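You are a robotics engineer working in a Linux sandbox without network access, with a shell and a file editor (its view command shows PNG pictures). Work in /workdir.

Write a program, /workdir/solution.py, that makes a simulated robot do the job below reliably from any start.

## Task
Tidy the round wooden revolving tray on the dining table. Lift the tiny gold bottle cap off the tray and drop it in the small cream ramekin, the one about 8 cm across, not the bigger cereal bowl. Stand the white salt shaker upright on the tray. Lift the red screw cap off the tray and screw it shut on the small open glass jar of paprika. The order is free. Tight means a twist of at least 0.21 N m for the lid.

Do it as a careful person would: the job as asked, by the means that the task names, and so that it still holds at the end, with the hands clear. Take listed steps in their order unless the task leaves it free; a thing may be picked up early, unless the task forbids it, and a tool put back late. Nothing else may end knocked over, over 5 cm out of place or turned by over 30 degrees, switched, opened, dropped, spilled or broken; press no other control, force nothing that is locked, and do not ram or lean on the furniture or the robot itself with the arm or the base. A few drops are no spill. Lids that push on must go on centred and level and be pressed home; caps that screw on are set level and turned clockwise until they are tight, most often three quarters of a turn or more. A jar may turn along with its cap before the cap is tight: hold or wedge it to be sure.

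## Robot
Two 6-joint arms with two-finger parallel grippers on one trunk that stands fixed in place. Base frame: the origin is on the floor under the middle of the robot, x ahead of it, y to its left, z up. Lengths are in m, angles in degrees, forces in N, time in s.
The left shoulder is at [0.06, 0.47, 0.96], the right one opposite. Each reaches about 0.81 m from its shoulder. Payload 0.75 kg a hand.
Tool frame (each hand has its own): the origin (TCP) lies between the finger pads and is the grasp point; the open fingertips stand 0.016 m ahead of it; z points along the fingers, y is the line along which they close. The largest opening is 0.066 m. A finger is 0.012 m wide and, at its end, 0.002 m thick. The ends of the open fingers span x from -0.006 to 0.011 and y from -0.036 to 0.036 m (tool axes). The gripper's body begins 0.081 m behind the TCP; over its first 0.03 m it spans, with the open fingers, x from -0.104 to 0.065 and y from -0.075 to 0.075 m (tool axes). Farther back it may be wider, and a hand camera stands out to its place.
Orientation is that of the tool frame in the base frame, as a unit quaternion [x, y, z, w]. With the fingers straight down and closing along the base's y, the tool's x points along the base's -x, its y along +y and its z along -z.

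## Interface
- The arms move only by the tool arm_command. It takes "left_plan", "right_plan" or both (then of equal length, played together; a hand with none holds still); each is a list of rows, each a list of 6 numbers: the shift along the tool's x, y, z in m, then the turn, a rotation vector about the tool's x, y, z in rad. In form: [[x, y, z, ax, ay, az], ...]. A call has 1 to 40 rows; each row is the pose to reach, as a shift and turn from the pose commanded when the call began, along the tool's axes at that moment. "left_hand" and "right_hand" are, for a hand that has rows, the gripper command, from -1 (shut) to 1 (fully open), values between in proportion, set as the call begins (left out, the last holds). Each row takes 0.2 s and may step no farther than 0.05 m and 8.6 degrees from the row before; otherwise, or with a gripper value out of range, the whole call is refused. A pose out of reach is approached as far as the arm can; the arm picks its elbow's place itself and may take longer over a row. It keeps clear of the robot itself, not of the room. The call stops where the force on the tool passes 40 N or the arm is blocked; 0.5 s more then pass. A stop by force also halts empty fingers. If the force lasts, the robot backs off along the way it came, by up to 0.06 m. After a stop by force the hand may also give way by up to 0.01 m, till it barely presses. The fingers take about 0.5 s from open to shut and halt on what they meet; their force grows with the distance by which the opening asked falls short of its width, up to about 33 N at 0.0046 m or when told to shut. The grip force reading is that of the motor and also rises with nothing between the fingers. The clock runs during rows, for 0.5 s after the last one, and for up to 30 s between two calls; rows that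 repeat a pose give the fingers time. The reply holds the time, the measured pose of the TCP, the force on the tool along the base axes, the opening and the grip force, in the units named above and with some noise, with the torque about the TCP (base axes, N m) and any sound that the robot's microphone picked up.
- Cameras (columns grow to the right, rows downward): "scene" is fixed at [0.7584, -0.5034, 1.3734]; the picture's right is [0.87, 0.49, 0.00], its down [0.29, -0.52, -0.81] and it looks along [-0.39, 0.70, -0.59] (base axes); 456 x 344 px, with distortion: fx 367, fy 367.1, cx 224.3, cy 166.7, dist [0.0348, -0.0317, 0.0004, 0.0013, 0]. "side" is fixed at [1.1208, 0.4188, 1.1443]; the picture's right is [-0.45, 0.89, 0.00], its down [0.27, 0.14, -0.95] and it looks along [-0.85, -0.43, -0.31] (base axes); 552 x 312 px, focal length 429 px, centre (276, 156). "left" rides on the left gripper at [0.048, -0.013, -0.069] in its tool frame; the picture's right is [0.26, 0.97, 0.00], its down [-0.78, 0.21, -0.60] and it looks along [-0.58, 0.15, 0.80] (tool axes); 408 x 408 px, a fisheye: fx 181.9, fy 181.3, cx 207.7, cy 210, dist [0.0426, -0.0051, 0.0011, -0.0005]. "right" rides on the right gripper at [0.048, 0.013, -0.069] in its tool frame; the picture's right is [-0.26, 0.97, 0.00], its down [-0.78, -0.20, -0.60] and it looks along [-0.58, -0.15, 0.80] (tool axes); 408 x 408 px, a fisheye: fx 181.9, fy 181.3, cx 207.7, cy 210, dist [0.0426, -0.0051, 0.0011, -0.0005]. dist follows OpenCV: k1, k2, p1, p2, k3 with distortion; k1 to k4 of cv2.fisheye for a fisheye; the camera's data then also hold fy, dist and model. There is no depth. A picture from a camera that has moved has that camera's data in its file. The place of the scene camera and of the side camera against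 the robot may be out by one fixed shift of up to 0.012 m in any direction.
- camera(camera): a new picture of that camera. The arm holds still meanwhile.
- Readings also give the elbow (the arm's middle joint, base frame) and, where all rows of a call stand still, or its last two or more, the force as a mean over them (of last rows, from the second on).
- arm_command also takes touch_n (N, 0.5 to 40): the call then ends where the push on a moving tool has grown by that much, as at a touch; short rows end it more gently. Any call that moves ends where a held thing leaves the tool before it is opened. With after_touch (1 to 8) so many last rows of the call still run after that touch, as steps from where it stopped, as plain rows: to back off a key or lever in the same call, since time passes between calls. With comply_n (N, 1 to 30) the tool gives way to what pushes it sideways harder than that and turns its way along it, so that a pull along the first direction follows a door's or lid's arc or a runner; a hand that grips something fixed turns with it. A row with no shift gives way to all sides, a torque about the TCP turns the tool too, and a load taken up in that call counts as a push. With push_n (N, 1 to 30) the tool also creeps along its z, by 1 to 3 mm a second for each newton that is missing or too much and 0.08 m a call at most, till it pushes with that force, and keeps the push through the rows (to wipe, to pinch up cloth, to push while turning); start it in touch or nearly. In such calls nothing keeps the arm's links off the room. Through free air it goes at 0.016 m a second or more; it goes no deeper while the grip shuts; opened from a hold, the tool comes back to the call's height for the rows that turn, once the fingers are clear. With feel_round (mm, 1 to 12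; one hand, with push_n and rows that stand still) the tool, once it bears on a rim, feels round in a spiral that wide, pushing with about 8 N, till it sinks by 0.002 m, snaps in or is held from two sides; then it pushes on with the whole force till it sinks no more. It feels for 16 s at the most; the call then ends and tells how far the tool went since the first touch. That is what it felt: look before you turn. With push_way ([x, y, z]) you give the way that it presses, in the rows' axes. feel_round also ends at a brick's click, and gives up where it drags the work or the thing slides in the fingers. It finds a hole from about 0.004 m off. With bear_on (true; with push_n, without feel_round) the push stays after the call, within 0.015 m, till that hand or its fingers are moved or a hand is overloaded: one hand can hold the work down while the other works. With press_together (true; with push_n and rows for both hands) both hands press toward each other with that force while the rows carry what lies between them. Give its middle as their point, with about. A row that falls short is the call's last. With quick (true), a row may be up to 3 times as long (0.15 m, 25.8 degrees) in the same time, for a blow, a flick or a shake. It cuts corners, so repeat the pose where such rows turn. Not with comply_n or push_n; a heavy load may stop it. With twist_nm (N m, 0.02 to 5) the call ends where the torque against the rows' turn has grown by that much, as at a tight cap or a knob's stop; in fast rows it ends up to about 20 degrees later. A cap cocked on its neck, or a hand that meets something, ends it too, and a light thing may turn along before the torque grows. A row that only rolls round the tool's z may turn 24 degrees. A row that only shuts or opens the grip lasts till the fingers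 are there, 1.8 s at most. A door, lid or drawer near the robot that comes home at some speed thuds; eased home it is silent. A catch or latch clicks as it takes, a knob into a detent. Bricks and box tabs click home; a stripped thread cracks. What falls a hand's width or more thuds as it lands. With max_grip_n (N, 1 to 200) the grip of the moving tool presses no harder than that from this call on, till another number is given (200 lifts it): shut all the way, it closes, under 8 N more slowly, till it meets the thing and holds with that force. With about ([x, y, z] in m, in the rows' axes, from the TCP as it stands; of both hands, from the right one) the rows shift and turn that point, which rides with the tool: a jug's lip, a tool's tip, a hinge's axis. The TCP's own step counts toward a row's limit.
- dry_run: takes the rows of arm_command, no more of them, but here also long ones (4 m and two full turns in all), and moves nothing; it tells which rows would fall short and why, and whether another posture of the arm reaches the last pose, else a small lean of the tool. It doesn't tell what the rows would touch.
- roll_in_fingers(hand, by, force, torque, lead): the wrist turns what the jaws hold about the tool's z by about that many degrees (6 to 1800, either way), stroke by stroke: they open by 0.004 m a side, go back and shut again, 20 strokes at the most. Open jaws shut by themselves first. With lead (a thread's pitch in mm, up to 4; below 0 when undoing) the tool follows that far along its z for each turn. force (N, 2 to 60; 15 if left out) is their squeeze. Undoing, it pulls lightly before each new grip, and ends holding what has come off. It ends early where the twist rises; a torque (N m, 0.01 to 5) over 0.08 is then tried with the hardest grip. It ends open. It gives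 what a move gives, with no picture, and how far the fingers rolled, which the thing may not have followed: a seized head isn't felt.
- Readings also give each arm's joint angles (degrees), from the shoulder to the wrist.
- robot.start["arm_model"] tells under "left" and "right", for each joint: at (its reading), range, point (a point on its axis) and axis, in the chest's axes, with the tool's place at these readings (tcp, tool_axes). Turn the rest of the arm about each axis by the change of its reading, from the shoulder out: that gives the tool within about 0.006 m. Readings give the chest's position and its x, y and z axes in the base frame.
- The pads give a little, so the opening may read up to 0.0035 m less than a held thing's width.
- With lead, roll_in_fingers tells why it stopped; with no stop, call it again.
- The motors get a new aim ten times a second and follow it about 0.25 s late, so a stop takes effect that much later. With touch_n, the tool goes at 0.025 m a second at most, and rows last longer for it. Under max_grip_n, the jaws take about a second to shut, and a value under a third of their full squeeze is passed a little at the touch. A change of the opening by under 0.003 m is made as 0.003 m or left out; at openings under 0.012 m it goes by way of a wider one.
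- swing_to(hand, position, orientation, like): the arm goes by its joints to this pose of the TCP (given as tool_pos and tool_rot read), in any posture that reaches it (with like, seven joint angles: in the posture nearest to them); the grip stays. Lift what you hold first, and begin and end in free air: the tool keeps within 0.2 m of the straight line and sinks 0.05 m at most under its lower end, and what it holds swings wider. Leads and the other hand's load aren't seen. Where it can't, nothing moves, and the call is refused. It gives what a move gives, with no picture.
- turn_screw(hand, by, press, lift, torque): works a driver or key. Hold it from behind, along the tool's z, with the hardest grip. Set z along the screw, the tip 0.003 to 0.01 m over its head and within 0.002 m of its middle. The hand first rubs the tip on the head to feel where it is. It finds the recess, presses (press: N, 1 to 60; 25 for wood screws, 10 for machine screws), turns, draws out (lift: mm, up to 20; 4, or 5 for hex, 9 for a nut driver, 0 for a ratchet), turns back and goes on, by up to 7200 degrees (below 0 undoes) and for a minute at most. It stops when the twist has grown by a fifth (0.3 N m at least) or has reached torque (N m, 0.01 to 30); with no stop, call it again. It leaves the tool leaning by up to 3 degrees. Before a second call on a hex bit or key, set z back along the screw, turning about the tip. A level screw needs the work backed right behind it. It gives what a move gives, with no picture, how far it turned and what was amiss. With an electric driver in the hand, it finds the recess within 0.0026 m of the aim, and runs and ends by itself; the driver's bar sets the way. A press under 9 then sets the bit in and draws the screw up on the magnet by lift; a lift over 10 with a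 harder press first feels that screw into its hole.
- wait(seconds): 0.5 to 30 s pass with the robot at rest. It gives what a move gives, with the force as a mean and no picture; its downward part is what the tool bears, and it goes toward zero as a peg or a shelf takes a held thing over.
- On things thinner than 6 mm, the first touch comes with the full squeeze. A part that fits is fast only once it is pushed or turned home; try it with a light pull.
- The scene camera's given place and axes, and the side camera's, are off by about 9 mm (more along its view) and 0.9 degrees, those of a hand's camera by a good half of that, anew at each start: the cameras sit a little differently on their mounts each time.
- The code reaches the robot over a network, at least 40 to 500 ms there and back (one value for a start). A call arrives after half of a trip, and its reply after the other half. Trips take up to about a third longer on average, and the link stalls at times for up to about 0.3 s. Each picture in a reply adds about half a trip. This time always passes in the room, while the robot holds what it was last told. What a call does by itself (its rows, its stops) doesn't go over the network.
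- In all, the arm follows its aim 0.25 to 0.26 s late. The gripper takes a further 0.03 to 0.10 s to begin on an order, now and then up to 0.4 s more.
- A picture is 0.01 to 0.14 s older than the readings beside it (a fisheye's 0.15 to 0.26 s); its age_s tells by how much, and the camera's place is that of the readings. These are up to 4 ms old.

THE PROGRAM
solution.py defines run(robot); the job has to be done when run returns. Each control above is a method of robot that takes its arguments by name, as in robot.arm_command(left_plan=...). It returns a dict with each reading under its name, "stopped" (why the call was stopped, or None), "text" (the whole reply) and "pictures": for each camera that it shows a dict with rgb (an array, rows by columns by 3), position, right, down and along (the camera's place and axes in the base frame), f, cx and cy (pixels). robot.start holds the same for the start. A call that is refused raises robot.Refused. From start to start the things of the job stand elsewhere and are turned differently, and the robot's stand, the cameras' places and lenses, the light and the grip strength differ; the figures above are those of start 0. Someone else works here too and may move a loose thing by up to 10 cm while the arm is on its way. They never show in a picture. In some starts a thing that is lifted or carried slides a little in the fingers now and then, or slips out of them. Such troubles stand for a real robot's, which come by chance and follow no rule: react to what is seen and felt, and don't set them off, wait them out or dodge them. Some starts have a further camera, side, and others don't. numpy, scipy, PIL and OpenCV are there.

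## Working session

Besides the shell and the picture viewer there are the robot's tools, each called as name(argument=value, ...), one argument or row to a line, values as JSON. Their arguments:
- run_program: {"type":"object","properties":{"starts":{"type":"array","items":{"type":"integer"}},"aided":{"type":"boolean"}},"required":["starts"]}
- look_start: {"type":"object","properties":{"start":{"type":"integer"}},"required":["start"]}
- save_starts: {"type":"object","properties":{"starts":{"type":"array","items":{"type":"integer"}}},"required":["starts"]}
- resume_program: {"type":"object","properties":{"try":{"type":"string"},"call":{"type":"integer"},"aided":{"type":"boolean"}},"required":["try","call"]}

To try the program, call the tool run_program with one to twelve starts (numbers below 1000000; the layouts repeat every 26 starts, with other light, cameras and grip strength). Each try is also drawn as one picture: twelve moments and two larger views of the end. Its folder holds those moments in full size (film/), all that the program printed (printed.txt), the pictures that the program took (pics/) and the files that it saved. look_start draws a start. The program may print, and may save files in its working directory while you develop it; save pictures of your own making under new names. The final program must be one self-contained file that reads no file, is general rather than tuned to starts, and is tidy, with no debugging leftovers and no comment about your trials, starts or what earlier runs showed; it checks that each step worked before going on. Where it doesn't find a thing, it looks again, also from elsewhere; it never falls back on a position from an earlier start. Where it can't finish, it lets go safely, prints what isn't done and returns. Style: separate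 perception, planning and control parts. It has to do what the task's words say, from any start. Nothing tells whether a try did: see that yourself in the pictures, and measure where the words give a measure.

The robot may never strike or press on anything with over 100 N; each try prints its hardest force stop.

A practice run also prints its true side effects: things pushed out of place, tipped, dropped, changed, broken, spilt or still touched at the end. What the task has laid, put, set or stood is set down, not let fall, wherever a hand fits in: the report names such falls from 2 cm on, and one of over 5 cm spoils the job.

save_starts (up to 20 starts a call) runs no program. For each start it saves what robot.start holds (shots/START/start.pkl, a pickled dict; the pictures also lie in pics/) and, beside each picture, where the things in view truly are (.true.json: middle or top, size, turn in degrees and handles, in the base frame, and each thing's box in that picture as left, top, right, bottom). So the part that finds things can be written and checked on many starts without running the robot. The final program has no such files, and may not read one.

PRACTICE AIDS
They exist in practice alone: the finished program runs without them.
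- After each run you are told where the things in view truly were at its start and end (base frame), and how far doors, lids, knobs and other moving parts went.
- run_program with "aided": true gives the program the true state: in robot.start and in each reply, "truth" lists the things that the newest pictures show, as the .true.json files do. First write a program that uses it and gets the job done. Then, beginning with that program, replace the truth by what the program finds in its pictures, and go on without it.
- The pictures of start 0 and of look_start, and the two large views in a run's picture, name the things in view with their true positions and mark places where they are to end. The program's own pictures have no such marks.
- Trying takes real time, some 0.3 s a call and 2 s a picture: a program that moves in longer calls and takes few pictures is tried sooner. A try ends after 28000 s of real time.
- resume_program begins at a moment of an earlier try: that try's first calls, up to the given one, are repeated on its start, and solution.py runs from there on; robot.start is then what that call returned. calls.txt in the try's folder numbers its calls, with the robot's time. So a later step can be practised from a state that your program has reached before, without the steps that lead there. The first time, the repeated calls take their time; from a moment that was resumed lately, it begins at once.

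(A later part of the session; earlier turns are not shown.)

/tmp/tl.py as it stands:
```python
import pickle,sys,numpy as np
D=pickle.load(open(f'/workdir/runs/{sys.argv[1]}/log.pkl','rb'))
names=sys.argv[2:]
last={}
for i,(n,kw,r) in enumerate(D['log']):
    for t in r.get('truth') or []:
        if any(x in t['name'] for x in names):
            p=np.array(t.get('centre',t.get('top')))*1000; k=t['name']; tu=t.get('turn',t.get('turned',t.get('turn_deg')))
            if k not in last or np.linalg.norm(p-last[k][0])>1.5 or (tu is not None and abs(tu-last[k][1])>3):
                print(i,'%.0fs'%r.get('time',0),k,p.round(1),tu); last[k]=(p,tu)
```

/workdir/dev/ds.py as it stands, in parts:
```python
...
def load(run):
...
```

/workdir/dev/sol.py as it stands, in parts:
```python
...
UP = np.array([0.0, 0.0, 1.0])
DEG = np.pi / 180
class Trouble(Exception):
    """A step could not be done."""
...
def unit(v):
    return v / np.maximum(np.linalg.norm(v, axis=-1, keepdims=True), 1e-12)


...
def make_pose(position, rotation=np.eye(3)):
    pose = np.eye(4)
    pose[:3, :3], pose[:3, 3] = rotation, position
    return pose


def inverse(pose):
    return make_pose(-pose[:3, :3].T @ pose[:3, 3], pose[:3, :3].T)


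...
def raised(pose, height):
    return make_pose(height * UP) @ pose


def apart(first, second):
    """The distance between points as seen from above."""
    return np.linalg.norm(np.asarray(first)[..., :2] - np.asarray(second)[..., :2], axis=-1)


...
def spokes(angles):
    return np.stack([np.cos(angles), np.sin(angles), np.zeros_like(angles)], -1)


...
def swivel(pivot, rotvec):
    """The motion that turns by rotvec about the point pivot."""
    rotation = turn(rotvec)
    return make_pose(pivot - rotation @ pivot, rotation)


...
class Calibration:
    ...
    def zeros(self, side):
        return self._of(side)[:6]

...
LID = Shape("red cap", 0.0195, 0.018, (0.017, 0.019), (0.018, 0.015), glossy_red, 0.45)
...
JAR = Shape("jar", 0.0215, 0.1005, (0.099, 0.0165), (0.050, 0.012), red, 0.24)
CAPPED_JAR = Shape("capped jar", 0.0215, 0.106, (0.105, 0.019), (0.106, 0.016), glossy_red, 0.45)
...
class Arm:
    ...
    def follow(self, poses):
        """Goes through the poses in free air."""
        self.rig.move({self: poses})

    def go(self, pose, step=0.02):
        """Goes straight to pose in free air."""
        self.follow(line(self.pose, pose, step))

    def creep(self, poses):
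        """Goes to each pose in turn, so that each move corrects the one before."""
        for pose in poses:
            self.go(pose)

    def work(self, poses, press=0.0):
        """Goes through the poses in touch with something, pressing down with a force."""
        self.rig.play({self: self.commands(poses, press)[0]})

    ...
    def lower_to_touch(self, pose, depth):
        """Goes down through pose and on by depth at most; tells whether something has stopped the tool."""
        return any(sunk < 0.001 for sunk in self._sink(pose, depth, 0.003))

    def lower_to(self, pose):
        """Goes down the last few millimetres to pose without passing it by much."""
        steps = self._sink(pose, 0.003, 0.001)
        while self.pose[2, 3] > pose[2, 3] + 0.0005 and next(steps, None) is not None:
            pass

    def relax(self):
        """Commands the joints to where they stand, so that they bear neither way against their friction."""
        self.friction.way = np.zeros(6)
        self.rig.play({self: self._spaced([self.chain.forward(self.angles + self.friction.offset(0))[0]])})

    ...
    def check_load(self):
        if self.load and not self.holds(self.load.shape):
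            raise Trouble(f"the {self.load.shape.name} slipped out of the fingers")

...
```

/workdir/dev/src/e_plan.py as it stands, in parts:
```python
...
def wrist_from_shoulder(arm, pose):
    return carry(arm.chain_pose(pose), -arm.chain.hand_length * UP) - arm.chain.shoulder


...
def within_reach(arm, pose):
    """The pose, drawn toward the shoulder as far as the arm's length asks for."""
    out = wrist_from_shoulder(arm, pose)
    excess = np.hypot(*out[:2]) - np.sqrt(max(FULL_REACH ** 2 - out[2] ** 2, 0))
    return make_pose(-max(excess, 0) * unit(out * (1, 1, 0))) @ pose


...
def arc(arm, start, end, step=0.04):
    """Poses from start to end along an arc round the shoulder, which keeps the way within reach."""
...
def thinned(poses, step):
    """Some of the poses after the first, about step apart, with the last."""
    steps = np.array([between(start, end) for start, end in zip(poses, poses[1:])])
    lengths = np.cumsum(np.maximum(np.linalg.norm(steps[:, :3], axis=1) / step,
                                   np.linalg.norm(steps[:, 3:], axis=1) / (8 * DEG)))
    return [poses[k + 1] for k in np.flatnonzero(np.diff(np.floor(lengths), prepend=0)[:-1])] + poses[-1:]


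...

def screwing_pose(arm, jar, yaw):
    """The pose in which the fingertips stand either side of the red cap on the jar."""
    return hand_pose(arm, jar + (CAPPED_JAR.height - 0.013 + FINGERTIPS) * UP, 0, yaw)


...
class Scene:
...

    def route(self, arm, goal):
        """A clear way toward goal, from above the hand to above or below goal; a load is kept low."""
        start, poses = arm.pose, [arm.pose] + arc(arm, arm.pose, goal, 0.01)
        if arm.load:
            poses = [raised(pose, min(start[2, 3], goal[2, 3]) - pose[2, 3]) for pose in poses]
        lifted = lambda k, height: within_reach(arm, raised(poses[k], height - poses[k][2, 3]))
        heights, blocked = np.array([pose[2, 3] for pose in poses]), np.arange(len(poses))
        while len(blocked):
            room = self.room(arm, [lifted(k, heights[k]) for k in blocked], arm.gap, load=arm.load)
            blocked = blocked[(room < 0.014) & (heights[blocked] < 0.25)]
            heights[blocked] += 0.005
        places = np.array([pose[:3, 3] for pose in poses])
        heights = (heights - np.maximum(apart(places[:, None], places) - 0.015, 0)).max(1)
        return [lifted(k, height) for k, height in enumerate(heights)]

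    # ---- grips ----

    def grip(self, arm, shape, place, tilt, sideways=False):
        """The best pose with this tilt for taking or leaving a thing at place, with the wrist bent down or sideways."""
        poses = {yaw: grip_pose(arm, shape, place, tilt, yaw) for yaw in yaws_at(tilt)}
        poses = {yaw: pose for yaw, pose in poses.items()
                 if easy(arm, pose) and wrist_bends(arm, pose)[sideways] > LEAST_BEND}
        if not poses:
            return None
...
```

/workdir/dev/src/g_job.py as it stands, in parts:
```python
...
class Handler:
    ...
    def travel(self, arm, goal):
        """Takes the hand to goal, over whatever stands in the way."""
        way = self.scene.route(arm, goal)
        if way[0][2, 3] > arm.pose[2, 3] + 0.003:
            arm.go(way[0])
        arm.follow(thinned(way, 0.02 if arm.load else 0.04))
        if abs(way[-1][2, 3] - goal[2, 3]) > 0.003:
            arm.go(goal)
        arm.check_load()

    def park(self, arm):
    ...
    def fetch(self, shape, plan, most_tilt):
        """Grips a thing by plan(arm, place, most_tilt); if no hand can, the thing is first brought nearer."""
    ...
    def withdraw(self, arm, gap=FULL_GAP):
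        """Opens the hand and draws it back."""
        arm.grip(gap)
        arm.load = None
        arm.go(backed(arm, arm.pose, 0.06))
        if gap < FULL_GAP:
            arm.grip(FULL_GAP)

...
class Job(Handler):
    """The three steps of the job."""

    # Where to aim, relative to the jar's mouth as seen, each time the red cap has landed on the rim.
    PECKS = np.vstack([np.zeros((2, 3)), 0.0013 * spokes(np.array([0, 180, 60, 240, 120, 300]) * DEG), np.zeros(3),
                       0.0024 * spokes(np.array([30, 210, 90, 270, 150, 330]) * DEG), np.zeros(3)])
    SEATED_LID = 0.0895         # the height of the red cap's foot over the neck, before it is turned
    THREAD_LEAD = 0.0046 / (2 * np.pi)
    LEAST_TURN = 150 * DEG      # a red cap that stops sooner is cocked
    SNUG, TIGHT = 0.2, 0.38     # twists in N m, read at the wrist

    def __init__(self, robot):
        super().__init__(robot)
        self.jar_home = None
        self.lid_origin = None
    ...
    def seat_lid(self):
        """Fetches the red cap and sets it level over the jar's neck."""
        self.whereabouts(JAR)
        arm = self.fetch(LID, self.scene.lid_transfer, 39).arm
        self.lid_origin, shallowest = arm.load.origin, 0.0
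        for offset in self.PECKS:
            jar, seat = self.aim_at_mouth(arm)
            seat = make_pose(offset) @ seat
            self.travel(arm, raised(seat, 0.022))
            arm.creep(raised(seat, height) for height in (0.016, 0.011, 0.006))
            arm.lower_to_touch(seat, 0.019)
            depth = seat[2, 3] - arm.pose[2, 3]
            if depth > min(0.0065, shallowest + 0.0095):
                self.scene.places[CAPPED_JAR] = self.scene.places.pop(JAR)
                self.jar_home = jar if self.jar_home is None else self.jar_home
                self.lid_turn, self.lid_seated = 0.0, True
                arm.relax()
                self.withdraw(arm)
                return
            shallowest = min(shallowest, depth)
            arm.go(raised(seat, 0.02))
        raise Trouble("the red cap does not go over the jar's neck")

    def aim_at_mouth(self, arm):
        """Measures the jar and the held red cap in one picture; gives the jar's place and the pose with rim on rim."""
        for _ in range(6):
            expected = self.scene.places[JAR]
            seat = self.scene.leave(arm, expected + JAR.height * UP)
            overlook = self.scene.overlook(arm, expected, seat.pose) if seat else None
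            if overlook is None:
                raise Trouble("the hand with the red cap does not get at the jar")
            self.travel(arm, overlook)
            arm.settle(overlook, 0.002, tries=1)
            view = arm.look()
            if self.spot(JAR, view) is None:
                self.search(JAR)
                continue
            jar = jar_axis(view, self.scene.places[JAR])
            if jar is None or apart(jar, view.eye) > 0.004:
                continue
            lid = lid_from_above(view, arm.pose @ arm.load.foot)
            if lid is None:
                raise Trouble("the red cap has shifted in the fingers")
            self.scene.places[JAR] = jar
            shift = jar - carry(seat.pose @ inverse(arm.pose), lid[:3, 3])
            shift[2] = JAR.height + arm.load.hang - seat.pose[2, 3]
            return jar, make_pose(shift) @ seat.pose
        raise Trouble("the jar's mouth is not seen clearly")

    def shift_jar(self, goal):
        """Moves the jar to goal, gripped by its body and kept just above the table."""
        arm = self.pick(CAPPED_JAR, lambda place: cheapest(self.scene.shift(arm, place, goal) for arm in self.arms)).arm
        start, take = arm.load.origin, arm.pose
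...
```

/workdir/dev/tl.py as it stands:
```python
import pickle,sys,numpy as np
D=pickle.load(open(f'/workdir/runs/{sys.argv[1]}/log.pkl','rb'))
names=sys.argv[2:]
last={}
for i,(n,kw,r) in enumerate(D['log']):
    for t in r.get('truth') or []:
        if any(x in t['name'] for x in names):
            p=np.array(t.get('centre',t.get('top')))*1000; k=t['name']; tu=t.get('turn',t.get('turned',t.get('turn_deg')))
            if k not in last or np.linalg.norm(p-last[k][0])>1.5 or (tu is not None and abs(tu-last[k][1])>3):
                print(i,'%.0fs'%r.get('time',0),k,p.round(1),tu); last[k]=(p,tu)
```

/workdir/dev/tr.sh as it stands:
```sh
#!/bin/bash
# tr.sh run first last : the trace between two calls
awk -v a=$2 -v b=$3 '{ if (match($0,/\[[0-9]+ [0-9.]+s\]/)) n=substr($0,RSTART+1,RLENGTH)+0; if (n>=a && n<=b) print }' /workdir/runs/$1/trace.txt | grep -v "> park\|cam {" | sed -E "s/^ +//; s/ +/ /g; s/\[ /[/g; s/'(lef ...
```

run_program(
  starts=[1,19,10],
  aided=true,
)

```text
start 1: the program ran to its end; ended at 263 s after 184 calls; force stops 0; side effects: spice jar was pushed out of place; spice jar/cap is still touched; picture: runs/030_start1/film.png
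truly, at the start (base frame, m): bottle cap middle [0.479, -0.226, 0.78], turned 80.0 degrees; ramekin middle [0.593, 0.075, 0.77], turned -78.0 degrees; salt shaker middle [0.425, -0.412, 0.791], turned -17.0 degrees; middle of the revolving tray top [0.45, -0.194, 0.777], turned 0.0 degrees; spice jar middle [0.318, 0.059, 0.8], turned 132.0 degrees; lid middle [0.4, -0.124, 0.786], turned 0.0 degrees; revolving tray top middle [0.45, -0.194, 0.772], turned to -0.0 degrees (shut 0.0, open 360.0)
truly, at the end (base frame, m): bottle cap middle [0.479, -0.226, 0.78], turned 80.0 degrees; ramekin middle [0.593, 0.075, 0.77], turned -78.0 degrees; salt shaker middle [0.425, -0.412, 0.791], turned -17.0 degrees; middle of the revolving tray top [0.45, -0.194, 0.777], turned 0.0 degrees; spice jar middle [0.319, 0.069, 0.841], turned 132.0 degrees; lid middle [0.32, 0.07, 0.889], turned 16.0 degrees; revolving tray top middle [0.45, -0.194, 0.772], turned to 0.2 degrees (shut 0.0, open 360.0)
truly, parts that move: revolving tray top turns from 0 (shut) to 360 (open) degrees: -0 at the start, -0.6 to 0.2 on the way, 0.2 at the end
(0, 0) depth 9.4 [-1 -1 51] jar [0 0 0]  [ -4 -10  61] [-3 -7 57] [-1 -2 54] [ 0  0 50]
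(2.5, 0) depth 0.2 [ 1  0 59] jar [1 2 1]  [ 0 -8 61] [ 1 -4 59] [ 1 -2 59] [ 1  0 59]
(-2.5, 0) depth 0.5 [ 0  2 59] jar [1 1 0]  [-5 -8 62] [-3 -2 61] [-3 -1 61] [ 0  1 59]
(0, 2.5) depth 9.1 [ 0 -1 51] jar [1 4 0]  [-2 -4 61] [ 0 -1 61] [ 0  0 57] [ 1  3 52]
(0, -2.5) depth 0.5 [ 2 -1 59] jar [0 1 0]  [-2 -9 61] [ 0 -7 62] [ 1 -4 61] [ 2 -1 59]
(-2, -2) depth 9.7 [ 2  2 50] jar [-3 -2  0]  [-5 -8 61] [-3 -4 59] [-2 -2 57] [-2  0 51]
(2, 2) depth 12.1 [ 0  0 48] jar [1 2 0]  [ 0 -5 60] [ 0 -2 56] [ 1  0 52] [-1 -1 49]
calls 185 pics 32 time 263

start 19: the program ran to its end; ended at 190 s after 126 calls; force stops 0; side effects: spice jar was pushed out of place; spice jar/cap is still touched; picture: runs/030_start19/film.png
truly, at the start (base frame, m): bottle cap middle [0.534, -0.175, 0.78], turned -52.0 degrees; ramekin middle [0.572, 0.074, 0.77], turned 168.0 degrees; salt shaker middle [0.432, -0.359, 0.791], turned -30.0 degrees; middle of the revolving tray top [0.45, -0.16, 0.777], turned 0.0 degrees; spice jar middle [0.426, 0.036, 0.8], turned -63.0 degrees; lid middle [0.4, -0.09, 0.786], turned 0.0 degrees; revolving tray top middle [0.45, -0.16, 0.772], turned to -0.0 degrees (shut 0.0, open 360.0); sugar tin lid middle [0.7, -0.45, 0.831], turned 0.0 degrees
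truly, at the end (base frame, m): bottle cap middle [0.534, -0.175, 0.78], turned -52.0 degrees; ramekin middle [0.572, 0.074, 0.77], turned 168.0 degrees; salt shaker middle [0.432, -0.359, 0.791], turned -30.0 degrees; middle of the revolving tray top [0.45, -0.16, 0.777], turned 0.0 degrees; spice jar middle [0.422, 0.034, 0.845], turned -62.0 degrees; lid middle [0.424, 0.037, 0.892], turned 7.0 degrees; revolving tray top middle [0.45, -0.16, 0.772], turned to -0.0 degrees (shut 0.0, open 360.0); blue dish cloth middle [0.749, -0.129, 0.751], its own corners [[0.913, -0.279, 0.751], [0.899, 0.023, 0.752], [0.595, 0.015, 0.751], [0.609, -0.287, 0.751]], 100% lying open
truly, parts that move: revolving tray top turns from 0 (shut) to 360 (open) degrees: -0 at the start, -0 to -0 on the way, -0 at the end
(0, 0) depth 7.3 [ 1  2 52] jar [1 1 0]  [-3 -6 61] [-1 -2 60] [-1 -1 56] [ 1  2 51]
(2.5, 0) depth -4.5 [ 5  2 59] jar [1 3 1]  [ 1 -4 63] [ 2 -1 64] [ 3  0 61] [ 4  2 59]
(-2.5, 0) depth 5.4 [ 2  2 47] jar [-3 -1  1]  [-3 -6 58] [-2 -2 57] [-2 -1 52] [ 2  2 47]
calls 127 pics 29 time 190

start 10: the program ran to its end; ended at 268 s after 210 calls; force stops 0; side effects: spice jar/cap is still touched; picture: runs/030_start10/film.png
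truly, at the start (base frame, m): bottle cap middle [0.414, 0.113, 0.78], turned -63.0 degrees; ramekin middle [0.337, 0.393, 0.77], turned 47.0 degrees; salt shaker middle [0.542, -0.068, 0.791], turned -60.0 degrees; middle of the revolving tray top [0.436, 0.201, 0.777], turned 45.0 degrees; spice jar middle [0.285, 0.315, 0.8], turned -52.0 degrees; lid middle [0.351, 0.215, 0.786], turned 45.0 degrees; revolving tray top middle [0.436, 0.201, 0.772], turned to -0.0 degrees (shut 0.0, open 360.0); blue dish cloth middle [0.621, 0.438, 0.751], its own corners [[0.843, 0.448, 0.751], [0.619, 0.652, 0.752], [0.41, 0.432, 0.751], [0.633, 0.228, 0.751]], 100% lying open
truly, at the end (base frame, m): bottle cap middle [0.415, 0.113, 0.78], turned -62.0 degrees; ramekin middle [0.337, 0.393, 0.77], turned 47.0 degrees; salt shaker middle [0.542, -0.068, 0.791], turned -60.0 degrees; middle of the revolving tray top [0.436, 0.201, 0.777], turned 45.0 degrees; spice jar middle [0.284, 0.315, 0.8], turned -50.0 degrees; lid middle [0.287, 0.314, 0.897], turned 45.0 degrees; revolving tray top middle [0.436, 0.201, 0.772], turned to 0.4 degrees (shut 0.0, open 360.0); blue dish cloth middle [0.621, 0.438, 0.751], its own corners [[0.843, 0.448, 0.751], [0.619, 0.652, 0.752], [0.41, 0.432, 0.751], [0.633, 0.228, 0.751]], 100% lying open
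truly, parts that move: revolving tray top turns from 0 (shut) to 360 (open) degrees: -0 at the start, -0 to 0.5 on the way, 0.4 at the end
(0, 0) depth 7.4 [ 1 -1 51] jar [-1  0  0]  [-6  3 61] [-1  1 61] [ 1  0 58] [ 2 -1 53]
(2.5, 0) depth 8.2 [ 2 -1 51] jar [2 0 0]  [-2  3 60] [ 0  2 59] [ 1  1 55] [ 2 -2 51]
(-2.5, 0) depth 8.6 [-2  0 50] jar [0 0 0]  [-7  3 60] [-3  1 60] [-2  0 57] [ 0 -1 52]
(0, 2.5) depth 7.8 [ 0  1 51] jar [1 0 0]  [-6  4 60] [-1  2 60] [ 0  1 57] [ 2  0 53]
(0, -2.5) depth 7.4 [ 1 -2 51] jar [ 0 -2  0]  [-5  1 60] [-2 -1 60] [ 0 -1 56] [ 1 -2 53]
(-2, -2) depth 8.6 [-1 -1 50] jar [ 0 -1  0]  [-7  2 60] [-3  0 61] [-1 -1 60] [ 0 -2 52]
(2, 2) depth 7.8 [ 1  1 51] jar [1 1 0]  [-4  6 59] [-1  3 59] [ 0  2 59] [ 2  0 52]
calls 211 pics 33 time 268
```

```bash
cd /workdir/dev; for r in 030_start19 030_start1 030_start10 029_start1; do echo $r; grep -h lid_from_above ../runs/$r/trace.txt | python3 -c "
import sys,re,numpy as np
for l in sys.stdin:
    a=re.findall(r'P\[([^\]]*)\]',l); print((np.array(a[1].split(),float)-np.array(a[0].split(),float)).round(1) if len(a)>1 else None,end=' ')
print()"; done; ./tr.sh 030_start19 78 112 | grep -v '^=' | cut -c1-90
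```

```text
030_start19
[0.  1.3 0.5] [ 0.8  3.9 -4.7] [ 2.2  5.5 -8. ] 
030_start1
[ 1.5 -1.8 -1.6] [ 1.7 -1.5 -1.5] [ 1.4 -1.6 -1.6] [ 1.6 -1.5 -1.9] [ 1.1 -1.3 -1.6] [ 1.5 -1.6 -1.7] [ 1.3 -1.5 -1.9] 
030_start10
[-0.1  0.2  0.2] [-0.1  0.2  0.4] [0.  0.2 0.1] [-0.1  0.3  0. ] [0.3 0.1 0.2] [-0.3  0.2  0.2] [0.  0.2 0.1] 
029_start1
[ 2.3  0.  -1.1] [ 2.6 -0.2 -1.1] [ 2.5  0.1 -1.2] [ 2.7 -0.1 -1.1] [ 2.5  0.  -1. ] [ 2.5 -0.1 -1. ] [ 2.3  0.  -0.8] 
[78 127.1s] arm3 r p[426.7 40.6 122.6] t19 y0 l0 F[0 -1 -5] T0.01 g37.9 
[79 128.3s] arm3 r p[427.1 41. 132.6] t19 y0 l0 F[-1 -2 -9] T-0.02 g37.9 
[80 129.8s] arm4 r p[426.9 40.8 161.2] t19 y0 l0 F[-1 -3 -9] T0.01 g37.9 
> aim_at_mouth(right)
[81 132.9s] arm12 r p[484.6 38.1 149.1] t11 y-63 l28 F[21 25 0] T-0.03 g37.9 
[83 136.3s] arm12 r p[419.6 26.9 143.7] t36 y0 l-0 F[13 18 -3] T0.07 g37.9 
[84 137.6s] arm3 r p[420. 26.7 131.8] t36 y0 l-0 F[2 4 5] T-0.01 g37.9 
[85 138.8s] arm3 r p[420. 27. 125.6] t36 y0 l-0 F[3 4 6] T-0.01 g37.9 
[86 140.1s] arm3 r p[420.8 27. 125.1] t36 y0 l-0 F[2 4 8] T-0.01 g37.9 
[87 141.1s] arm2 r p[420.8 26.6 124.8] t36 y0 l-0 F[-5 -5 5] T-0.02 g37.9 
[88 142.2s] arm2 r p[420.8 26.2 124.5] t36 y0 l-0 F[-6 -8 5] T-0.09 g37.9 
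[89 143.2s] arm2 r p[421. 26.5 124.6] t36 y0 l0 F[5 9 9] T0.00 g37.9 
[90 144.3s] arm2 r p[421.2 26.7 124.7] t36 y0 l0 F[3 6 9] T-0.02 g37.9 
[91 145.3s] arm2 r p[421.3 26.7 124.7] t36 y0 l0 F[-4 -5 8] T-0.10 g37.9 
[92 146.4s] arm2 r p[421.4 26.7 124.7] t36 y0 l0 F[-3 -5 8] T-0.11 g37.9 
[93 147.4s] arm2 r p[421.5 27.3 125.1] t37 y0 l0 F[2 4 10] T-0.06 g37.9 
[94 148.5s] arm2 r p[421.6 27.3 125.1] t37 y0 l0 F[-1 -3 10] T-0.08 g37.9 
[95 149.5s] arm2 r p[421.9 27.5 125.2] t37 y0 l0 F[-2 -1 12] T-0.04 g37.9 
[96 150.6s] arm2 r p[422.4 28. 125.1] t37 y0 l0 F[1 3 12] T-0.02 g37.9 
[97 152.0s] arm4 r p[424.8 32.3 126.4] t37 y1 l0 F[-11 -15 5] T0.02 g37.9 
[98 153.5s] arm4 r p[425.8 35. 124.9] t29 y0 l0 F[-13 -17 5] T-0.04 g37.9 
[99 154.9s] arm4 r p[428.9 38.5 122.8] t19 y1 l0 F[-13 -19 5] T-0.05 g37.9 
[100 156.2s] arm3 r p[428.4 38.8 122.8] t20 y1 l0 F[2 2 10] T0.00 g37.9 
[101 157.0s] arm1 r p[428.6 38.5 122.9] t20 y1 l0 F[1 2 -1] T-0.02 g37.9 
[102 158.3s] arm3 r p[427.4 36.9 123.5] t19 y2 l0 F[-2 -2 -10] T0.02 g37.9 
[103 159.5s] arm3 r p[427.8 35.9 134.7] t19 y2 l0 F[-1 -2 -8] T0.06 g37.9 
[104 161.0s] arm4 r p[429. 37.2 164.7] t19 y2 l0 F[4 6 -6] T0.01 g37.9 
> aim_at_mouth(right)
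[105 164.1s] arm12 r p[487.2 39.7 150. ] t11 y-63 l28 F[21 26 0] T-0.03 g37.9 
[106 165.3s] arm3 r p[487. 38.4 151.8] t11 y-63 l28 F[22 25 0] T-0.04 g37.9 
[108 168.8s] arm12 r p[412.5 26. 144.8] t36 y-0 l-0 F[12 18 -2] T0.04 g37.9 
[109 170.0s] arm3 r p[413.1 25.3 131.2] t36 y-0 l-0 F[2 4 6] T0.04 g37.9 
[110 171.3s] arm3 r p[415.1 25.1 125.7] t36 y-0 l0 F[-1 0 6] T0.09 g37.9 
[111 172.5s] arm3 r p[415.1 24.4 121.6] t36 y-0 l-0 F[4 4 6] T-0.02 g37.9 
[112 173.6s] arm2 r p[415.3 24.6 121.3] t36 y0 l-0 F[0 0 6] T0.08 g37.9 
```

```bash
cd /workdir/dev; cat > ed.py <<'E'
def sub(f,old,new,count=1):
    p='/workdir/dev/src/'+f; s=open(p).read()
    assert s.count(old)>=1,(f,old[:60]); assert count!=1 or s.count(old)==1,(f,'many',old[:60])
    open(p,'w').write(s.replace(old,new))
def span(f,a,b,new):
    p='/workdir/dev/src/'+f; s=open(p).read(); i=s.index(a); j=s.index(b,i+1)
    open(p,'w').write(s[:i]+new+s[j:])
E
python3 - <<'E'
from ed import *
sub('e_plan.py','''def screwing_pose(arm, jar, yaw):''','''# The red cap's way onto the neck: its tilt in degrees, and how far its low edge is outside the neck and below the rim.
HOOK = ((20, 0.0035, 0.0035), (20, 0.0, 0.0035), (20, -0.0035, 0.0035), (13, -0.0035, 0.0045),
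        (6, -0.0035, 0.0055), (0, -0.0035, 0.007), (0, -0.001, 0.008))


def hooking_poses(arm, seat, mouth):
    """Poses that tilt the red cap, draw its low edge against the neck and level it; in seat it lies on the rim."""
    across = unit(np.cross(seat[:3, 1], UP))
    ways = [[make_pose(-outside * ahead - depth * UP)
             @ swivel(mouth - JAR.edge[1] * ahead, tilt * DEG * np.cross(ahead, UP)) @ seat
             for tilt, outside, depth in HOOK] for ahead in (across, -across)]
    return min(ways, key=lambda way: abs(np.linalg.norm(wrist_from_shoulder(arm, way[0])) - 0.35))


def screwing_pose(arm, jar, yaw):''')
span('e_plan.py','    def route(self','    # ---- grips','''    def route(self, arm, goal):
        """A clear way with one summit, from above the hand to above or below goal; a load is kept low."""
        poses = [arm.pose] + arc(arm, arm.pose, goal, 0.01)
        places = np.array([pose[:3, 3] for pose in poses])
        heights = np.full(len(poses), min(places[[0, -1], 2])) if arm.load else places[:, 2].copy()

        def lifted(indices):
            return [within_reach(arm, raised(poses[k], heights[k] - places[k, 2])) for k in indices]

        blocked = np.arange(len(poses))
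        while len(blocked):
            room = self.room(arm, lifted(blocked), arm.gap, load=arm.load)
            blocked = blocked[(room < 0.02) & (heights[blocked] < 0.25)]
            heights[blocked] += 0.005
        heights = (heights - np.maximum(apart(places[:, None], places) - 0.015, 0)).max(1)
        heights = np.minimum(np.maximum.accumulate(heights), np.maximum.accumulate(heights[::-1])[::-1])
        return lifted(range(len(poses)))

''')
span('g_job.py','        way = self.scene.route(arm, goal)','        if abs(way[-1]','''        way = self.scene.route(arm, goal)
        summit = np.argmax(np.round([pose[2, 3] for pose in way], 4))
        if way[0][2, 3] > arm.pose[2, 3] + 0.003:
            arm.go(way[0])
        for leg in (way[:summit + 1], way[summit:]):    # the trailing arm must be up before it goes on
            if len(leg) > 1:
                arm.follow(thinned(leg, 0.02 if arm.load else 0.04))
''')
span('g_job.py','    # Where to aim, relative','    SEATED_LID','''    # Where to aim, relative to the jar's mouth as seen, each time the red cap has landed on the rim.
    AIMS = np.vstack([np.zeros((2, 3)), 0.0018 * spokes(np.array([0, 180, 60, 240, 120, 300]) * DEG)])
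''')
span('g_job.py','        arm = self.fetch(LID','    def aim_at_mouth','''        arm = self.fetch(LID, self.scene.lid_transfer, 33).arm
        self.lid_origin = arm.load.origin
        for offset in self.AIMS:
            jar, seat = self.aim_at_mouth(arm)
            poses = hooking_poses(arm, make_pose(offset) @ seat, jar + offset + JAR.height * UP)
            self.travel(arm, raised(poses[0], 0.028))
            arm.creep(raised(poses[0], height) for height in (0.016, 0.009, 0.004))
            arm.check_load()
            arm.lower_to(poses[0])
            for pose in poses[1:]:
                arm.work([pose])
            arm.lower_to_touch(poses[-1], 0.012)
            arm.check_load()
            if seat[2, 3] - arm.pose[2, 3] > 0.0065:
                self.scene.places[CAPPED_JAR] = self.scene.places.pop(JAR)
                self.jar_home = jar if self.jar_home is None else self.jar_home
                self.lid_turn, self.lid_seated = 0.0, True
                arm.relax()
                self.withdraw(arm)
                return
            arm.go(raised(seat, 0.025))
        raise Trouble("the red cap does not go over the jar's neck")

''')
span('g_job.py','            self.scene.places[JAR] = jar\n','        raise Trouble("the jar\'s mouth','''            self.scene.places[JAR] = jar
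            foot = inverse(arm.pose) @ lid
            shift = jar + JAR.height * UP - (seat.pose @ foot)[:3, 3]
            hang = seat.pose[2, 3] + shift[2] - JAR.height
            if abs(hang - arm.load.hang) > 0.0025:    # else the height that was felt at the grip is the better one
                arm.load = arm.load._replace(hang=hang, foot=foot)
            shift[2] += arm.load.hang - hang
            return jar, make_pose(shift) @ seat.pose
''')
E
./build.sh; cp devsol.py ../solution.py
```

```text
(no output)
```

run_program(
  starts=[10,1,21,23,2,6],
  aided=true,
)

```text
start 10: the program ran to its end; ended at 344 s after 255 calls; force stops 0; side effects: none; picture: runs/031_start10/film.png
truly, at the start (base frame, m): bottle cap middle [0.414, 0.113, 0.78], turned -63.0 degrees; ramekin middle [0.337, 0.393, 0.77], turned 47.0 degrees; salt shaker middle [0.542, -0.068, 0.791], turned -60.0 degrees; middle of the revolving tray top [0.436, 0.201, 0.777], turned 45.0 degrees; spice jar middle [0.285, 0.315, 0.8], turned -52.0 degrees; lid middle [0.351, 0.215, 0.786], turned 45.0 degrees; revolving tray top middle [0.436, 0.201, 0.772], turned to -0.0 degrees (shut 0.0, open 360.0); blue dish cloth middle [0.621, 0.438, 0.751], its own corners [[0.843, 0.448, 0.751], [0.619, 0.652, 0.752], [0.41, 0.432, 0.751], [0.633, 0.228, 0.751]], 100% lying open
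truly, at the end (base frame, m): bottle cap middle [0.338, 0.394, 0.759], turned -35.0 degrees; ramekin middle [0.337, 0.393, 0.77], turned 47.0 degrees; salt shaker middle [0.413, 0.152, 0.818], turned -7.0 degrees; middle of the revolving tray top [0.434, 0.194, 0.777], turned 43.0 degrees; spice jar middle [0.282, 0.31, 0.8], turned -55.0 degrees; lid middle [0.282, 0.31, 0.845], turned 143.0 degrees; revolving tray top middle [0.434, 0.194, 0.772], turned to -2.5 degrees (shut 0.0, open 360.0)
truly, parts that move: revolving tray top turns from 0 (shut) to 360 (open) degrees: -0 at the start, -2.5 to 6.9 on the way, -2.5 at the end
calls 256 pics 49 time 344

start 1: the program ran to its end; ended at 366 s after 258 calls; force stops 0; side effects: none; picture: runs/031_start1/film.png
truly, at the start (base frame, m): bottle cap middle [0.479, -0.226, 0.78], turned 80.0 degrees; ramekin middle [0.593, 0.075, 0.77], turned -78.0 degrees; salt shaker middle [0.425, -0.412, 0.791], turned -17.0 degrees; middle of the revolving tray top [0.45, -0.194, 0.777], turned 0.0 degrees; spice jar middle [0.318, 0.059, 0.8], turned 132.0 degrees; lid middle [0.4, -0.124, 0.786], turned 0.0 degrees; revolving tray top middle [0.45, -0.194, 0.772], turned to -0.0 degrees (shut 0.0, open 360.0)
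truly, at the end (base frame, m): bottle cap middle [0.593, 0.074, 0.759], turned -162.0 degrees; ramekin middle [0.593, 0.075, 0.77], turned -78.0 degrees; salt shaker middle [0.455, -0.195, 0.818], turned 8.0 degrees; middle of the revolving tray top [0.45, -0.194, 0.777], turned -1.0 degrees; spice jar middle [0.321, 0.06, 0.8], turned 133.0 degrees; mug middle [0.413, -0.696, 0.796], turned -160.0 degrees; revolving tray top middle [0.45, -0.194, 0.772], turned to -0.6 degrees (shut 0.0, open 360.0)
truly, parts that move: revolving tray top turns from 0 (shut) to 360 (open) degrees: -0 at the start, -0.6 to 0.6 on the way, -0.6 at the end
calls 259 pics 44 time 366

start 21: the program ran to its end; ended at 381 s after 292 calls; force stops 0; side effects: none; picture: runs/031_start21/film.png
truly, at the start (base frame, m): bottle cap middle [0.504, 0.219, 0.78], turned -23.0 degrees; ramekin middle [0.348, 0.447, 0.77], turned 45.0 degrees; salt shaker middle [0.528, -0.031, 0.791], turned -116.0 degrees; middle of the revolving tray top [0.467, 0.24, 0.777], turned 45.0 degrees; spice jar middle [0.257, 0.298, 0.8], turned -88.0 degrees; lid middle [0.382, 0.254, 0.786], turned 45.0 degrees; revolving tray top middle [0.467, 0.24, 0.772], turned to -0.0 degrees (shut 0.0, open 360.0)
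truly, at the end (base frame, m): bottle cap middle [0.349, 0.448, 0.759], turned 7.0 degrees; ramekin middle [0.348, 0.447, 0.77], turned 45.0 degrees; salt shaker middle [0.471, 0.247, 0.818], turned -134.0 degrees; middle of the revolving tray top [0.467, 0.24, 0.777], turned 48.0 degrees; spice jar middle [0.257, 0.298, 0.8], turned -89.0 degrees; lid middle [0.257, 0.298, 0.845], turned 128.0 degrees; revolving tray top middle [0.467, 0.24, 0.772], turned to 3.5 degrees (shut 0.0, open 360.0)
truly, parts that move: revolving tray top turns from 0 (shut) to 360 (open) degrees: -0 at the start, -0 to 3.6 on the way, 3.5 at the end
calls 293 pics 53 time 381

start 23: the program ran to its end; ended at 846 s after 555 calls; force stops 0; side effects: none; picture: runs/031_start23/film.png
truly, at the start (base frame, m): bottle cap middle [0.488, 0.284, 0.78], turned -149.0 degrees; ramekin middle [0.317, 0.39, 0.77], turned 67.0 degrees; salt shaker middle [0.568, -0.067, 0.791], turned -108.0 degrees; middle of the revolving tray top [0.476, 0.161, 0.777], turned 45.0 degrees; spice jar middle [0.218, 0.329, 0.8], turned 161.0 degrees; lid middle [0.391, 0.175, 0.786], turned 45.0 degrees; revolving tray top middle [0.476, 0.161, 0.772], turned to -0.0 degrees (shut 0.0, open 360.0); blue dish cloth middle [0.621, 0.438, 0.751], its own corners [[0.843, 0.448, 0.751], [0.619, 0.652, 0.752], [0.41, 0.432, 0.751], [0.633, 0.228, 0.751]], 100% lying open
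truly, at the end (base frame, m): bottle cap middle [0.314, 0.39, 0.759], turned -73.0 degrees; ramekin middle [0.317, 0.39, 0.77], turned 67.0 degrees; salt shaker middle [0.448, 0.114, 0.818], turned -90.0 degrees; middle of the revolving tray top [0.476, 0.16, 0.777], turned 46.0 degrees; spice jar middle [0.223, 0.328, 0.8], turned 158.0 degrees; lid middle [0.223, 0.328, 0.845], turned 142.0 degrees
truly, parts that move: revolving tray top turns from 0 (shut) to 360 (open) degrees: -0 at the start, -0 to 1.1 on the way, 1.1 at the end
[288] T: the ramekin is not to be seen
[335] T: the ramekin is not to be seen
[382] T: the ramekin is not to be seen
[429] T: the ramekin is not to be seen
[476] T: the ramekin is not to be seen
[523] T: the ramekin is not to be seen
Not done: the bottle cap is not in the ramekin, because the ramekin is not to be seen.
calls 556 pics 203 time 846

start 2: the program ran to its end; ended at 428 s after 304 calls; force stops 0; side effects: none; picture: runs/031_start2/film.png
truly, at the start (base frame, m): bottle cap middle [0.508, 0.202, 0.78], turned 140.0 degrees; ramekin middle [0.39, 0.361, 0.77], turned 111.0 degrees; salt shaker middle [0.604, -0.107, 0.791], turned -62.0 degrees; middle of the revolving tray top [0.503, 0.134, 0.777], turned 45.0 degrees; spice jar middle [0.227, 0.334, 0.8], turned 21.0 degrees; lid middle [0.418, 0.148, 0.786], turned 45.0 degrees; revolving tray top middle [0.503, 0.134, 0.772], turned to -0.0 degrees (shut 0.0, open 360.0); blue dish cloth middle [0.621, 0.438, 0.751], its own corners [[0.843, 0.448, 0.751], [0.619, 0.652, 0.752], [0.41, 0.432, 0.751], [0.633, 0.228, 0.751]], 100% lying open
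truly, at the end (base frame, m): bottle cap middle [0.393, 0.36, 0.759], turned 150.0 degrees; ramekin middle [0.39, 0.361, 0.77], turned 111.0 degrees; salt shaker middle [0.474, 0.092, 0.818], turned -43.0 degrees; middle of the revolving tray top [0.503, 0.134, 0.777], turned 44.0 degrees; spice jar middle [0.227, 0.335, 0.8], turned 21.0 degrees; lid middle [0.227, 0.335, 0.845], turned 146.0 degrees
truly, parts that move: revolving tray top turns from 0 (shut) to 360 (open) degrees: -0 at the start, -1.1 to -0 on the way, -0.6 at the end
calls 305 pics 55 time 428

start 6: the program ran to its end; ended at 429 s after 305 calls; force stops 0; side effects: none; picture: runs/031_start6/film.png
truly, at the start (base frame, m): bottle cap middle [0.405, -0.269, 0.78], turned 30.0 degrees; ramekin middle [0.434, 0.075, 0.77], turned -170.0 degrees; salt shaker middle [0.436, -0.476, 0.791], turned -126.0 degrees; middle of the revolving tray top [0.45, -0.238, 0.777], turned 0.0 degrees; spice jar middle [0.501, -0.018, 0.8], turned 68.0 degrees; lid middle [0.4, -0.168, 0.786], turned 0.0 degrees; revolving tray top middle [0.45, -0.238, 0.772], turned to -0.0 degrees (shut 0.0, open 360.0); sugar tin lid middle [0.7, -0.528, 0.831], turned 0.0 degrees; mug middle [0.413, -0.696, 0.796], turned -160.0 degrees; sugar tin middle [0.7, -0.528, 0.787], turned 0.0 degrees
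truly, at the end (base frame, m): bottle cap middle [0.434, 0.072, 0.759], turned 170.0 degrees; ramekin middle [0.434, 0.075, 0.77], turned -170.0 degrees; salt shaker middle [0.453, -0.236, 0.818], turned -95.0 degrees; middle of the revolving tray top [0.45, -0.238, 0.777], turned 1.0 degrees; spice jar middle [0.505, -0.015, 0.8], turned 67.0 degrees; mug middle [0.413, -0.696, 0.796], turned -160.0 degrees; revolving tray top middle [0.45, -0.238, 0.772], turned to 1.0 degrees (shut 0.0, open 360.0)
truly, parts that move: revolving tray top turns from 0 (shut) to 360 (open) degrees: -0 at the start, -1.7 to 1.3 on the way, 1 at the end
[227] T: the fingers missed the bottle cap
calls 306 pics 55 time 429
```

```bash
cd /workdir/dev; grep -n "best_place(ramekin)\|gold_share" ../runs/031_start23/trace.txt | sed -E 's/ +/ /g' | head -12; ./tr.sh 031_start6 204 246 120 | grep -v "^> \|= fetch\|= pick"; python3 tl.py 031_start6 "bottle cap" | head; python3 pecks.py '031*' | grep -c "(" 
```

```text
47: = best_place(ramekin) -> ([312. 390. 0.] 0.471) err [-5. 0.]
293: = best_place(ramekin) -> ([312. 390. 0.] 0.367) err [-5. 0.]
306: = best_place(ramekin) -> ([310. 391. 0.] 0.212) err [-7. 1.]
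309: = best_place(ramekin) -> ([311. 392. 0.] 0.195) err [-6. 2.]
312: = best_place(ramekin) -> ([309. 390. 0.] 0.202) err [-8. 0.]
356: = best_place(ramekin) -> ([310. 392. 0.] 0.239) err [-7. 2.]
361: = best_place(ramekin) -> ([310. 390. 0.] 0.193) err [-7. 0.]
364: = best_place(ramekin) -> ([313. 390. 0.] 0.209) err [-4. 0.]
367: = best_place(ramekin) -> ([310. 390. 0.] 0.204) err [-7. 0.]
369: = best_place(ramekin) -> ([ 220. -418. 0.] 0.168) err [ -97. -808.]
377: = best_place(ramekin) -> ([ 215. -520. 0.] 0.149) err [-102. -910.]
380: = best_place(ramekin) -> ([ 219. -536. 0.] 0.179) err [ -98. -926.]
[204 293.0s] arm6 r p[502.4 -19.9 192.5] t21 y7 l-0 F[-4 -5 -8] T0.02 g66.1 
[205 294.4s] arm4 r p[510.4 -10.7 201.4] t28 y0 l0 F[23 24 2] T-0.06 g66.1 
= best_place(capped jar) -> ([510.3 -10.5 0. ] 0.738) err [5.3 4.5]
= look_round -> True
= stands -> True
[207 298.3s] arm10 r p[411.6 -262.4 142.6] t1 y-0 l0 F[14 9 -3] T-0.03 g66.1 
= best_place(bottle cap) -> ([412. -265. 27.] 0.658) err [7. 4.]
[209 300.2s] arm3 r p[411. -265. 142.4] t0 y-0 l0 F[-13 -6 -1] T0.01 g66.1 
[210 301.9s] arm5 r p[412.4 -265.1 83. ] t0 y-0 l0 F[2 2 6] T0.10 g66.1 
= best_place(bottle cap) -> ([411. -264. 27.] 0.644) err [6. 5.]
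= approach -> Choice(0 right t0 y-0)
[212 303.4s] arm2 {h: 0.3} r p[411.6 -266.2 81.7] t-0 y-0 l-0 F[3 2 5] T-0.05 g43.0 
[213 304.9s] arm4 r p[410.4 -263.4 60.7] t0 y-1 l0 F[3 1 5] T0.04 g43.0 
[214 306.1s] arm3 r p[411.1 -263.9 54. ] t0 y-0 l-0 F[3 1 6] T-0.04 g43.0 
[215 307.2s] arm2 r p[409.6 -263.8 49.7] t-0 y-0 l0 F[-12 -6 2] T0.06 g43.0 
[216 308.2s] arm2 r p[411.9 -262.9 48.8] t0 y-1 l0 F[3 1 4] T0.04 g43.0 
[217 309.5s] arm3 r p[412.7 -261.1 67.4] t1 y-1 l0 F[4 2 -8] T0.10 g43.0 
= best_place(bottle cap) -> ([411. -264. 27.] 0.672) err [6. 5.]
= pinpoint(bottle cap [411. -264. 27.]) -> [413. -263.2 27. ]
[219 311.0s] arm3 r p[413.7 -262.5 53. ] t0 y0 l0 F[-11 -6 3] T-0.08 g43.0 
[220 312.2s] arm3 r p[412.8 -263.5 47.7] t-0 y-0 l0 F[3 2 6] T0.01 g43.0 
[221 313.3s] arm2 r p[412.6 -263.9 46.7] t-0 y-0 l-0 F[4 1 6] T-0.11 g43.0 
[222 314.4s] arm2 r p[412.3 -264.2 45.5] t-0 y-0 l-0 F[3 2 5] T-0.09 g43.0 
[223 315.4s] arm2 r p[411.8 -264.2 43.6] t-0 y-0 l-0 F[0 0 5] T-0.05 g43.0 
[224 316.6s] arm2 {h: -1.0} r p[410.5 -264.4 42.4] t-1 y-0 l-0 F[0 1 5] T0.03 g0.0 
[225 317.9s] arm2 {h: 0.3} r p[410.4 -264.3 42.2] t-1 y0 l-0 F[-1 1 4] T0.07 g43.4 
[226 319.9s] arm6 r p[410.3 -264.2 102.7] t-1 y1 l-0 F[0 -2 -9] T-0.03 g43.4 
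[227 321.1s] arm2 {h: 1.0} r p[411.1 -263.7 104.3] t-0 y1 l-0 F[6 3 -6] T-0.02 g66.1 
TROUBLE in pick(bottle cap): the fingers missed the bottle cap
[228 322.4s] arm3 r p[410.6 -263.8 116.7] t-0 y1 l-0 F[-1 0 -10] T-0.00 g66.1 
[229 325.2s] arm11 r p[316.7 -460.4 332.2] t0 y-1 l1 F[1 2 -8] T-0.01 g66.1 
[230 326.5s] arm3 r p[309. -468.6 332. ] t1 y-0 l1 F[13 1 5] T0.01 g66.1 
[231 330.0s] arm10 r p[411.8 -264. 139.1] t-1 y-0 l-0 F[-11 -8 0] T-0.08 g66.1 
[232 331.3s] arm3 r p[412.9 -262.3 131.9] t-1 y-0 l0 F[2 2 6] T-0.05 g66.1 
= best_place(bottle cap) -> ([411. -264. 27.] 0.653) err [6. 5.]
[234 333.1s] arm3 r p[409.5 -264.5 127.5] t-1 y-0 l0 F[14 9 -2] T-0.14 g66.1 
[235 334.8s] arm5 r p[410.9 -264.1 84.3] t0 y0 l-0 F[4 1 6] T-0.10 g66.1 
= best_place(bottle cap) -> ([411. -264. 27.] 0.620) err [6. 5.]
= approach -> Choice(0 right t0 y-0)
[237 336.4s] arm2 {h: 0.3} r p[410.2 -264.4 82.9] t-0 y0 l-0 F[-3 -3 2] T0.06 g43.0 
[238 337.8s] arm4 r p[410.4 -263.8 61.3] t-0 y-0 l0 F[2 2 6] T0.04 g43.0 
[239 339.1s] arm3 r p[410.6 -264.8 53.6] t0 y0 l-0 F[1 0 6] T-0.11 g43.0 
[240 340.1s] arm2 r p[411.8 -264.3 50.2] t-0 y0 l-0 F[-12 -8 3] T0.05 g43.0 
[241 341.2s] arm2 r p[413.7 -263. 48.4] t0 y0 l-0 F[2 2 6] T0.02 g43.0 
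[242 342.2s] arm2 r p[411.6 -264.3 44.1] t0 y0 l-0 F[2 1 5] T-0.04 g43.0 
[243 343.3s] arm2 r p[411.5 -264.2 40.8] t0 y0 l-0 F[-2 -1 4] T0.01 g43.0 
[244 344.3s] arm2 r p[410.6 -264.9 37.7] t-0 y0 l-0 F[0 0 5] T-0.04 g43.0 
[245 345.3s] arm2 r p[410.9 -264.4 36.1] t-0 y0 l-0 F[-1 -1 9] T-0.10 g43.0 
[246 346.4s] arm2 r p[412.1 -265.1 36. ] t0 y0 l-0 F[1 0 14] T-0.05 g43.0 
0 0s bottle cap [ 405. -269.  780.] None
256 357s bottle cap [ 404. -268.  800.] None
257 361s bottle cap [450. -32. 867.] None
258 363s bottle cap [435.  72. 816.] None
259 365s bottle cap [434.  71. 855.] None
261 367s bottle cap [435.  76. 834.] None
262 368s bottle cap [436.  78. 817.] None
263 369s bottle cap [435.  78. 804.] None
264 371s bottle cap [434.  72. 759.] None
6
```

```bash
cd /workdir/dev; grep -c "> aim_at_mouth" ../runs/031*/trace.txt; grep -h "gold_share" ../runs/031*/trace.txt ../runs/027*/trace.txt | sed -E 's/.*->//' | tr '\n' ' '; echo; for r in ../runs/031* ../runs/027*; do grep -h "best_place(ramekin)" $r/trace.txt | head -5 | sed -E 's/.*\] ([0-9.]+)\).*/\1/' | tr '\n' ' '; echo; done; cat mont.py; ls ../runs/031_start23/pics | sed -n 38,52p
```

```text
../runs/031_start1/trace.txt:1
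../runs/031_start10/trace.txt:1
../runs/031_start2/trace.txt:1
../runs/031_start21/trace.txt:1
../runs/031_start23/trace.txt:1
../runs/031_start6/trace.txt:1
 0.116  0.113  0.067  0.107  0.113  0.116  0.107  0.097  0.109 
0.700 0.765 0.487 
0.799 0.764 0.440 
0.696 0.607 0.360 
0.799 0.802 0.539 
0.471 0.367 0.212 0.195 0.202 
0.781 0.864 0.415 
0.693 0.696 0.474 
0.800 0.703 0.446 
0.705 0.552 0.374 
0.719 0.654 0.323 
import sys, cv2, numpy as np, os
out=sys.argv[1]; nc=int(sys.argv[2]); sc=float(sys.argv[3]); fs=sys.argv[4:]
ims=[]
for f in fs:
    im=cv2.imread(f)
    if sc!=1: im=cv2.resize(im,None,fx=sc,fy=sc,interpolation=cv2.INTER_CUBIC if sc>1 else cv2.INTER_AREA)
    cv2.putText(im,os.path.basename(f)[:-4],(3,14),0,0.5,(0,255,0),1); ims.append(im)
H=max(i.shape[0] for i in ims); W=max(i.shape[1] for i in ims)
nr=(len(ims)+nc-1)//nc
o=np.zeros((H*nr,W*nc,3),np.uint8)
for k,i in enumerate(ims): o[k//nc*H:k//nc*H+i.shape[0],k%nc*W:k%nc*W+i.shape[1]]=i
cv2.imwrite(out,o)
029_left.png
030_right.json
030_right.png
033_left.json
033_left.png
034_right.json
034_right.png
036_left.json
036_left.png
039_left.json
039_left.png
043_right.json
043_right.png
045_right.json
045_right.png
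```

```bash
cd /workdir/dev; n=$(grep -B1 "best_place(ramekin)" ../runs/031_start23/trace.txt | grep -o "\[[0-9]* [0-9.]*s\] cam" | head -4 | tr -d '[' | cut -d' ' -f1); echo $n; fs=""; for k in $n; do fs="$fs $(ls ../runs/031_start23/pics/$(printf %03d $k)_*.png 2>/dev/null)"; done; echo $fs; cat ds.py | head -50; rm -f /tmp/m.png; python3 - <<'E'
import pickle,cv2,numpy as np
D=pickle.load(open('/workdir/runs/031_start23/log.pkl','rb')); ims=[]
for i,(n,kw,r) in enumerate(D['log']):
    if n=='camera' and 225<i<250: ims.append(list(r['pictures'].values())[0]['rgb']); print(i)
cv2.imwrite('/tmp/m.png',np.hstack(ims[:3])[...,::-1])
E
```

```text
218 227 229 231

import pickle,glob,sys,numpy as np,cv2
sys.path.insert(0,'/workdir/dev')
from sol import *
np.set_printoptions(precision=2,suppress=True,linewidth=200)
def mk(d):
    v=View.__new__(View); v.__dict__.update(d); return v
def prep(v,gap=0.066):
    v.clear=np.ones(v.rgb.shape[:2],np.uint8); v.hide_hand(v.tool,gap,False)
def load(run):
    D=pickle.load(open(f'/workdir/runs/{run}/log.pkl','rb')); st=D['log'][0][2]
    chest=np.array(st['chest position']); cal=Calibration({s:Chain(st['arm_model'][s],chest) for s in SIDES}); cal.values=D['values']
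    sv=[]
    for s,q,d in D['shots']:
        v=mk(dict(d)); v.pose=cal.camera_pose(s,q,v.pose); v.side=s; v.tool=cal.tool_pose(s,q); prep(v); sv.append(v)
    cu=[]
    for n,s,p,d,t in D.get('views',[]):
        v=mk(d); v.side=s; v.tool=p; v.name=n; v.truth=t; prep(v); cu.append(v)
    return dict(cal=cal,survey=sv,close=cu,truth=D.get('truth0'),start=st,D=D)
RUNS=sorted(r.split('/')[-1] for r in glob.glob('/workdir/runs/018_*') if '.' not in r.split('/')[-1])
def logged_views(run,cal=None):
    """every hand picture of a run, with corrected pose, tool pose, gap and truth"""
    D=pickle.load(open(f'/workdir/runs/{run}/log.pkl','rb')); st=dict(D['log'][0][2]); chest=np.array(st['chest position'])
    cal=Calibration({s:Chain(st['arm_model'][s],chest) for s in SIDES}); cal.values=D['values']; out=[]; T={}
    for i,(n,kw,r) in enumerate(D['log']):
        st.update(r); x=dict(D.get('extra',[])).get(i,{})
        if 'level' in x: cal.level_errors=x['level']; cal.length_errors={s:x[s] for s in SIDES}
        for t in r.get('truth') or []: T[t['name']]=t
        if n=='camera' and kw['camera'] in SIDES:
            s=kw['camera']; ch=cal.chains[s]; q=ch.blend(make_pose(st[s+'_tool_pos'],Rotation.from_quat(st[s+'_tool_rot']).as_matrix()),np.array(st[s+'_joint angles'])[ch.index]*DEG)
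            v=View(r['pictures'][s]); v.pose=cal.camera_pose(s,q,v.pose); v.tool=cal.tool_pose(s,q); v.gap=st[s+'_finger_gap']; v.hide_hand(v.tool,v.gap,v.gap<0.042); v.call=i; v.side=s; v.truth=dict(T); out.append(v)
    return out
227
229
231
236
237
239
240
242
243
245
246
248
249
```

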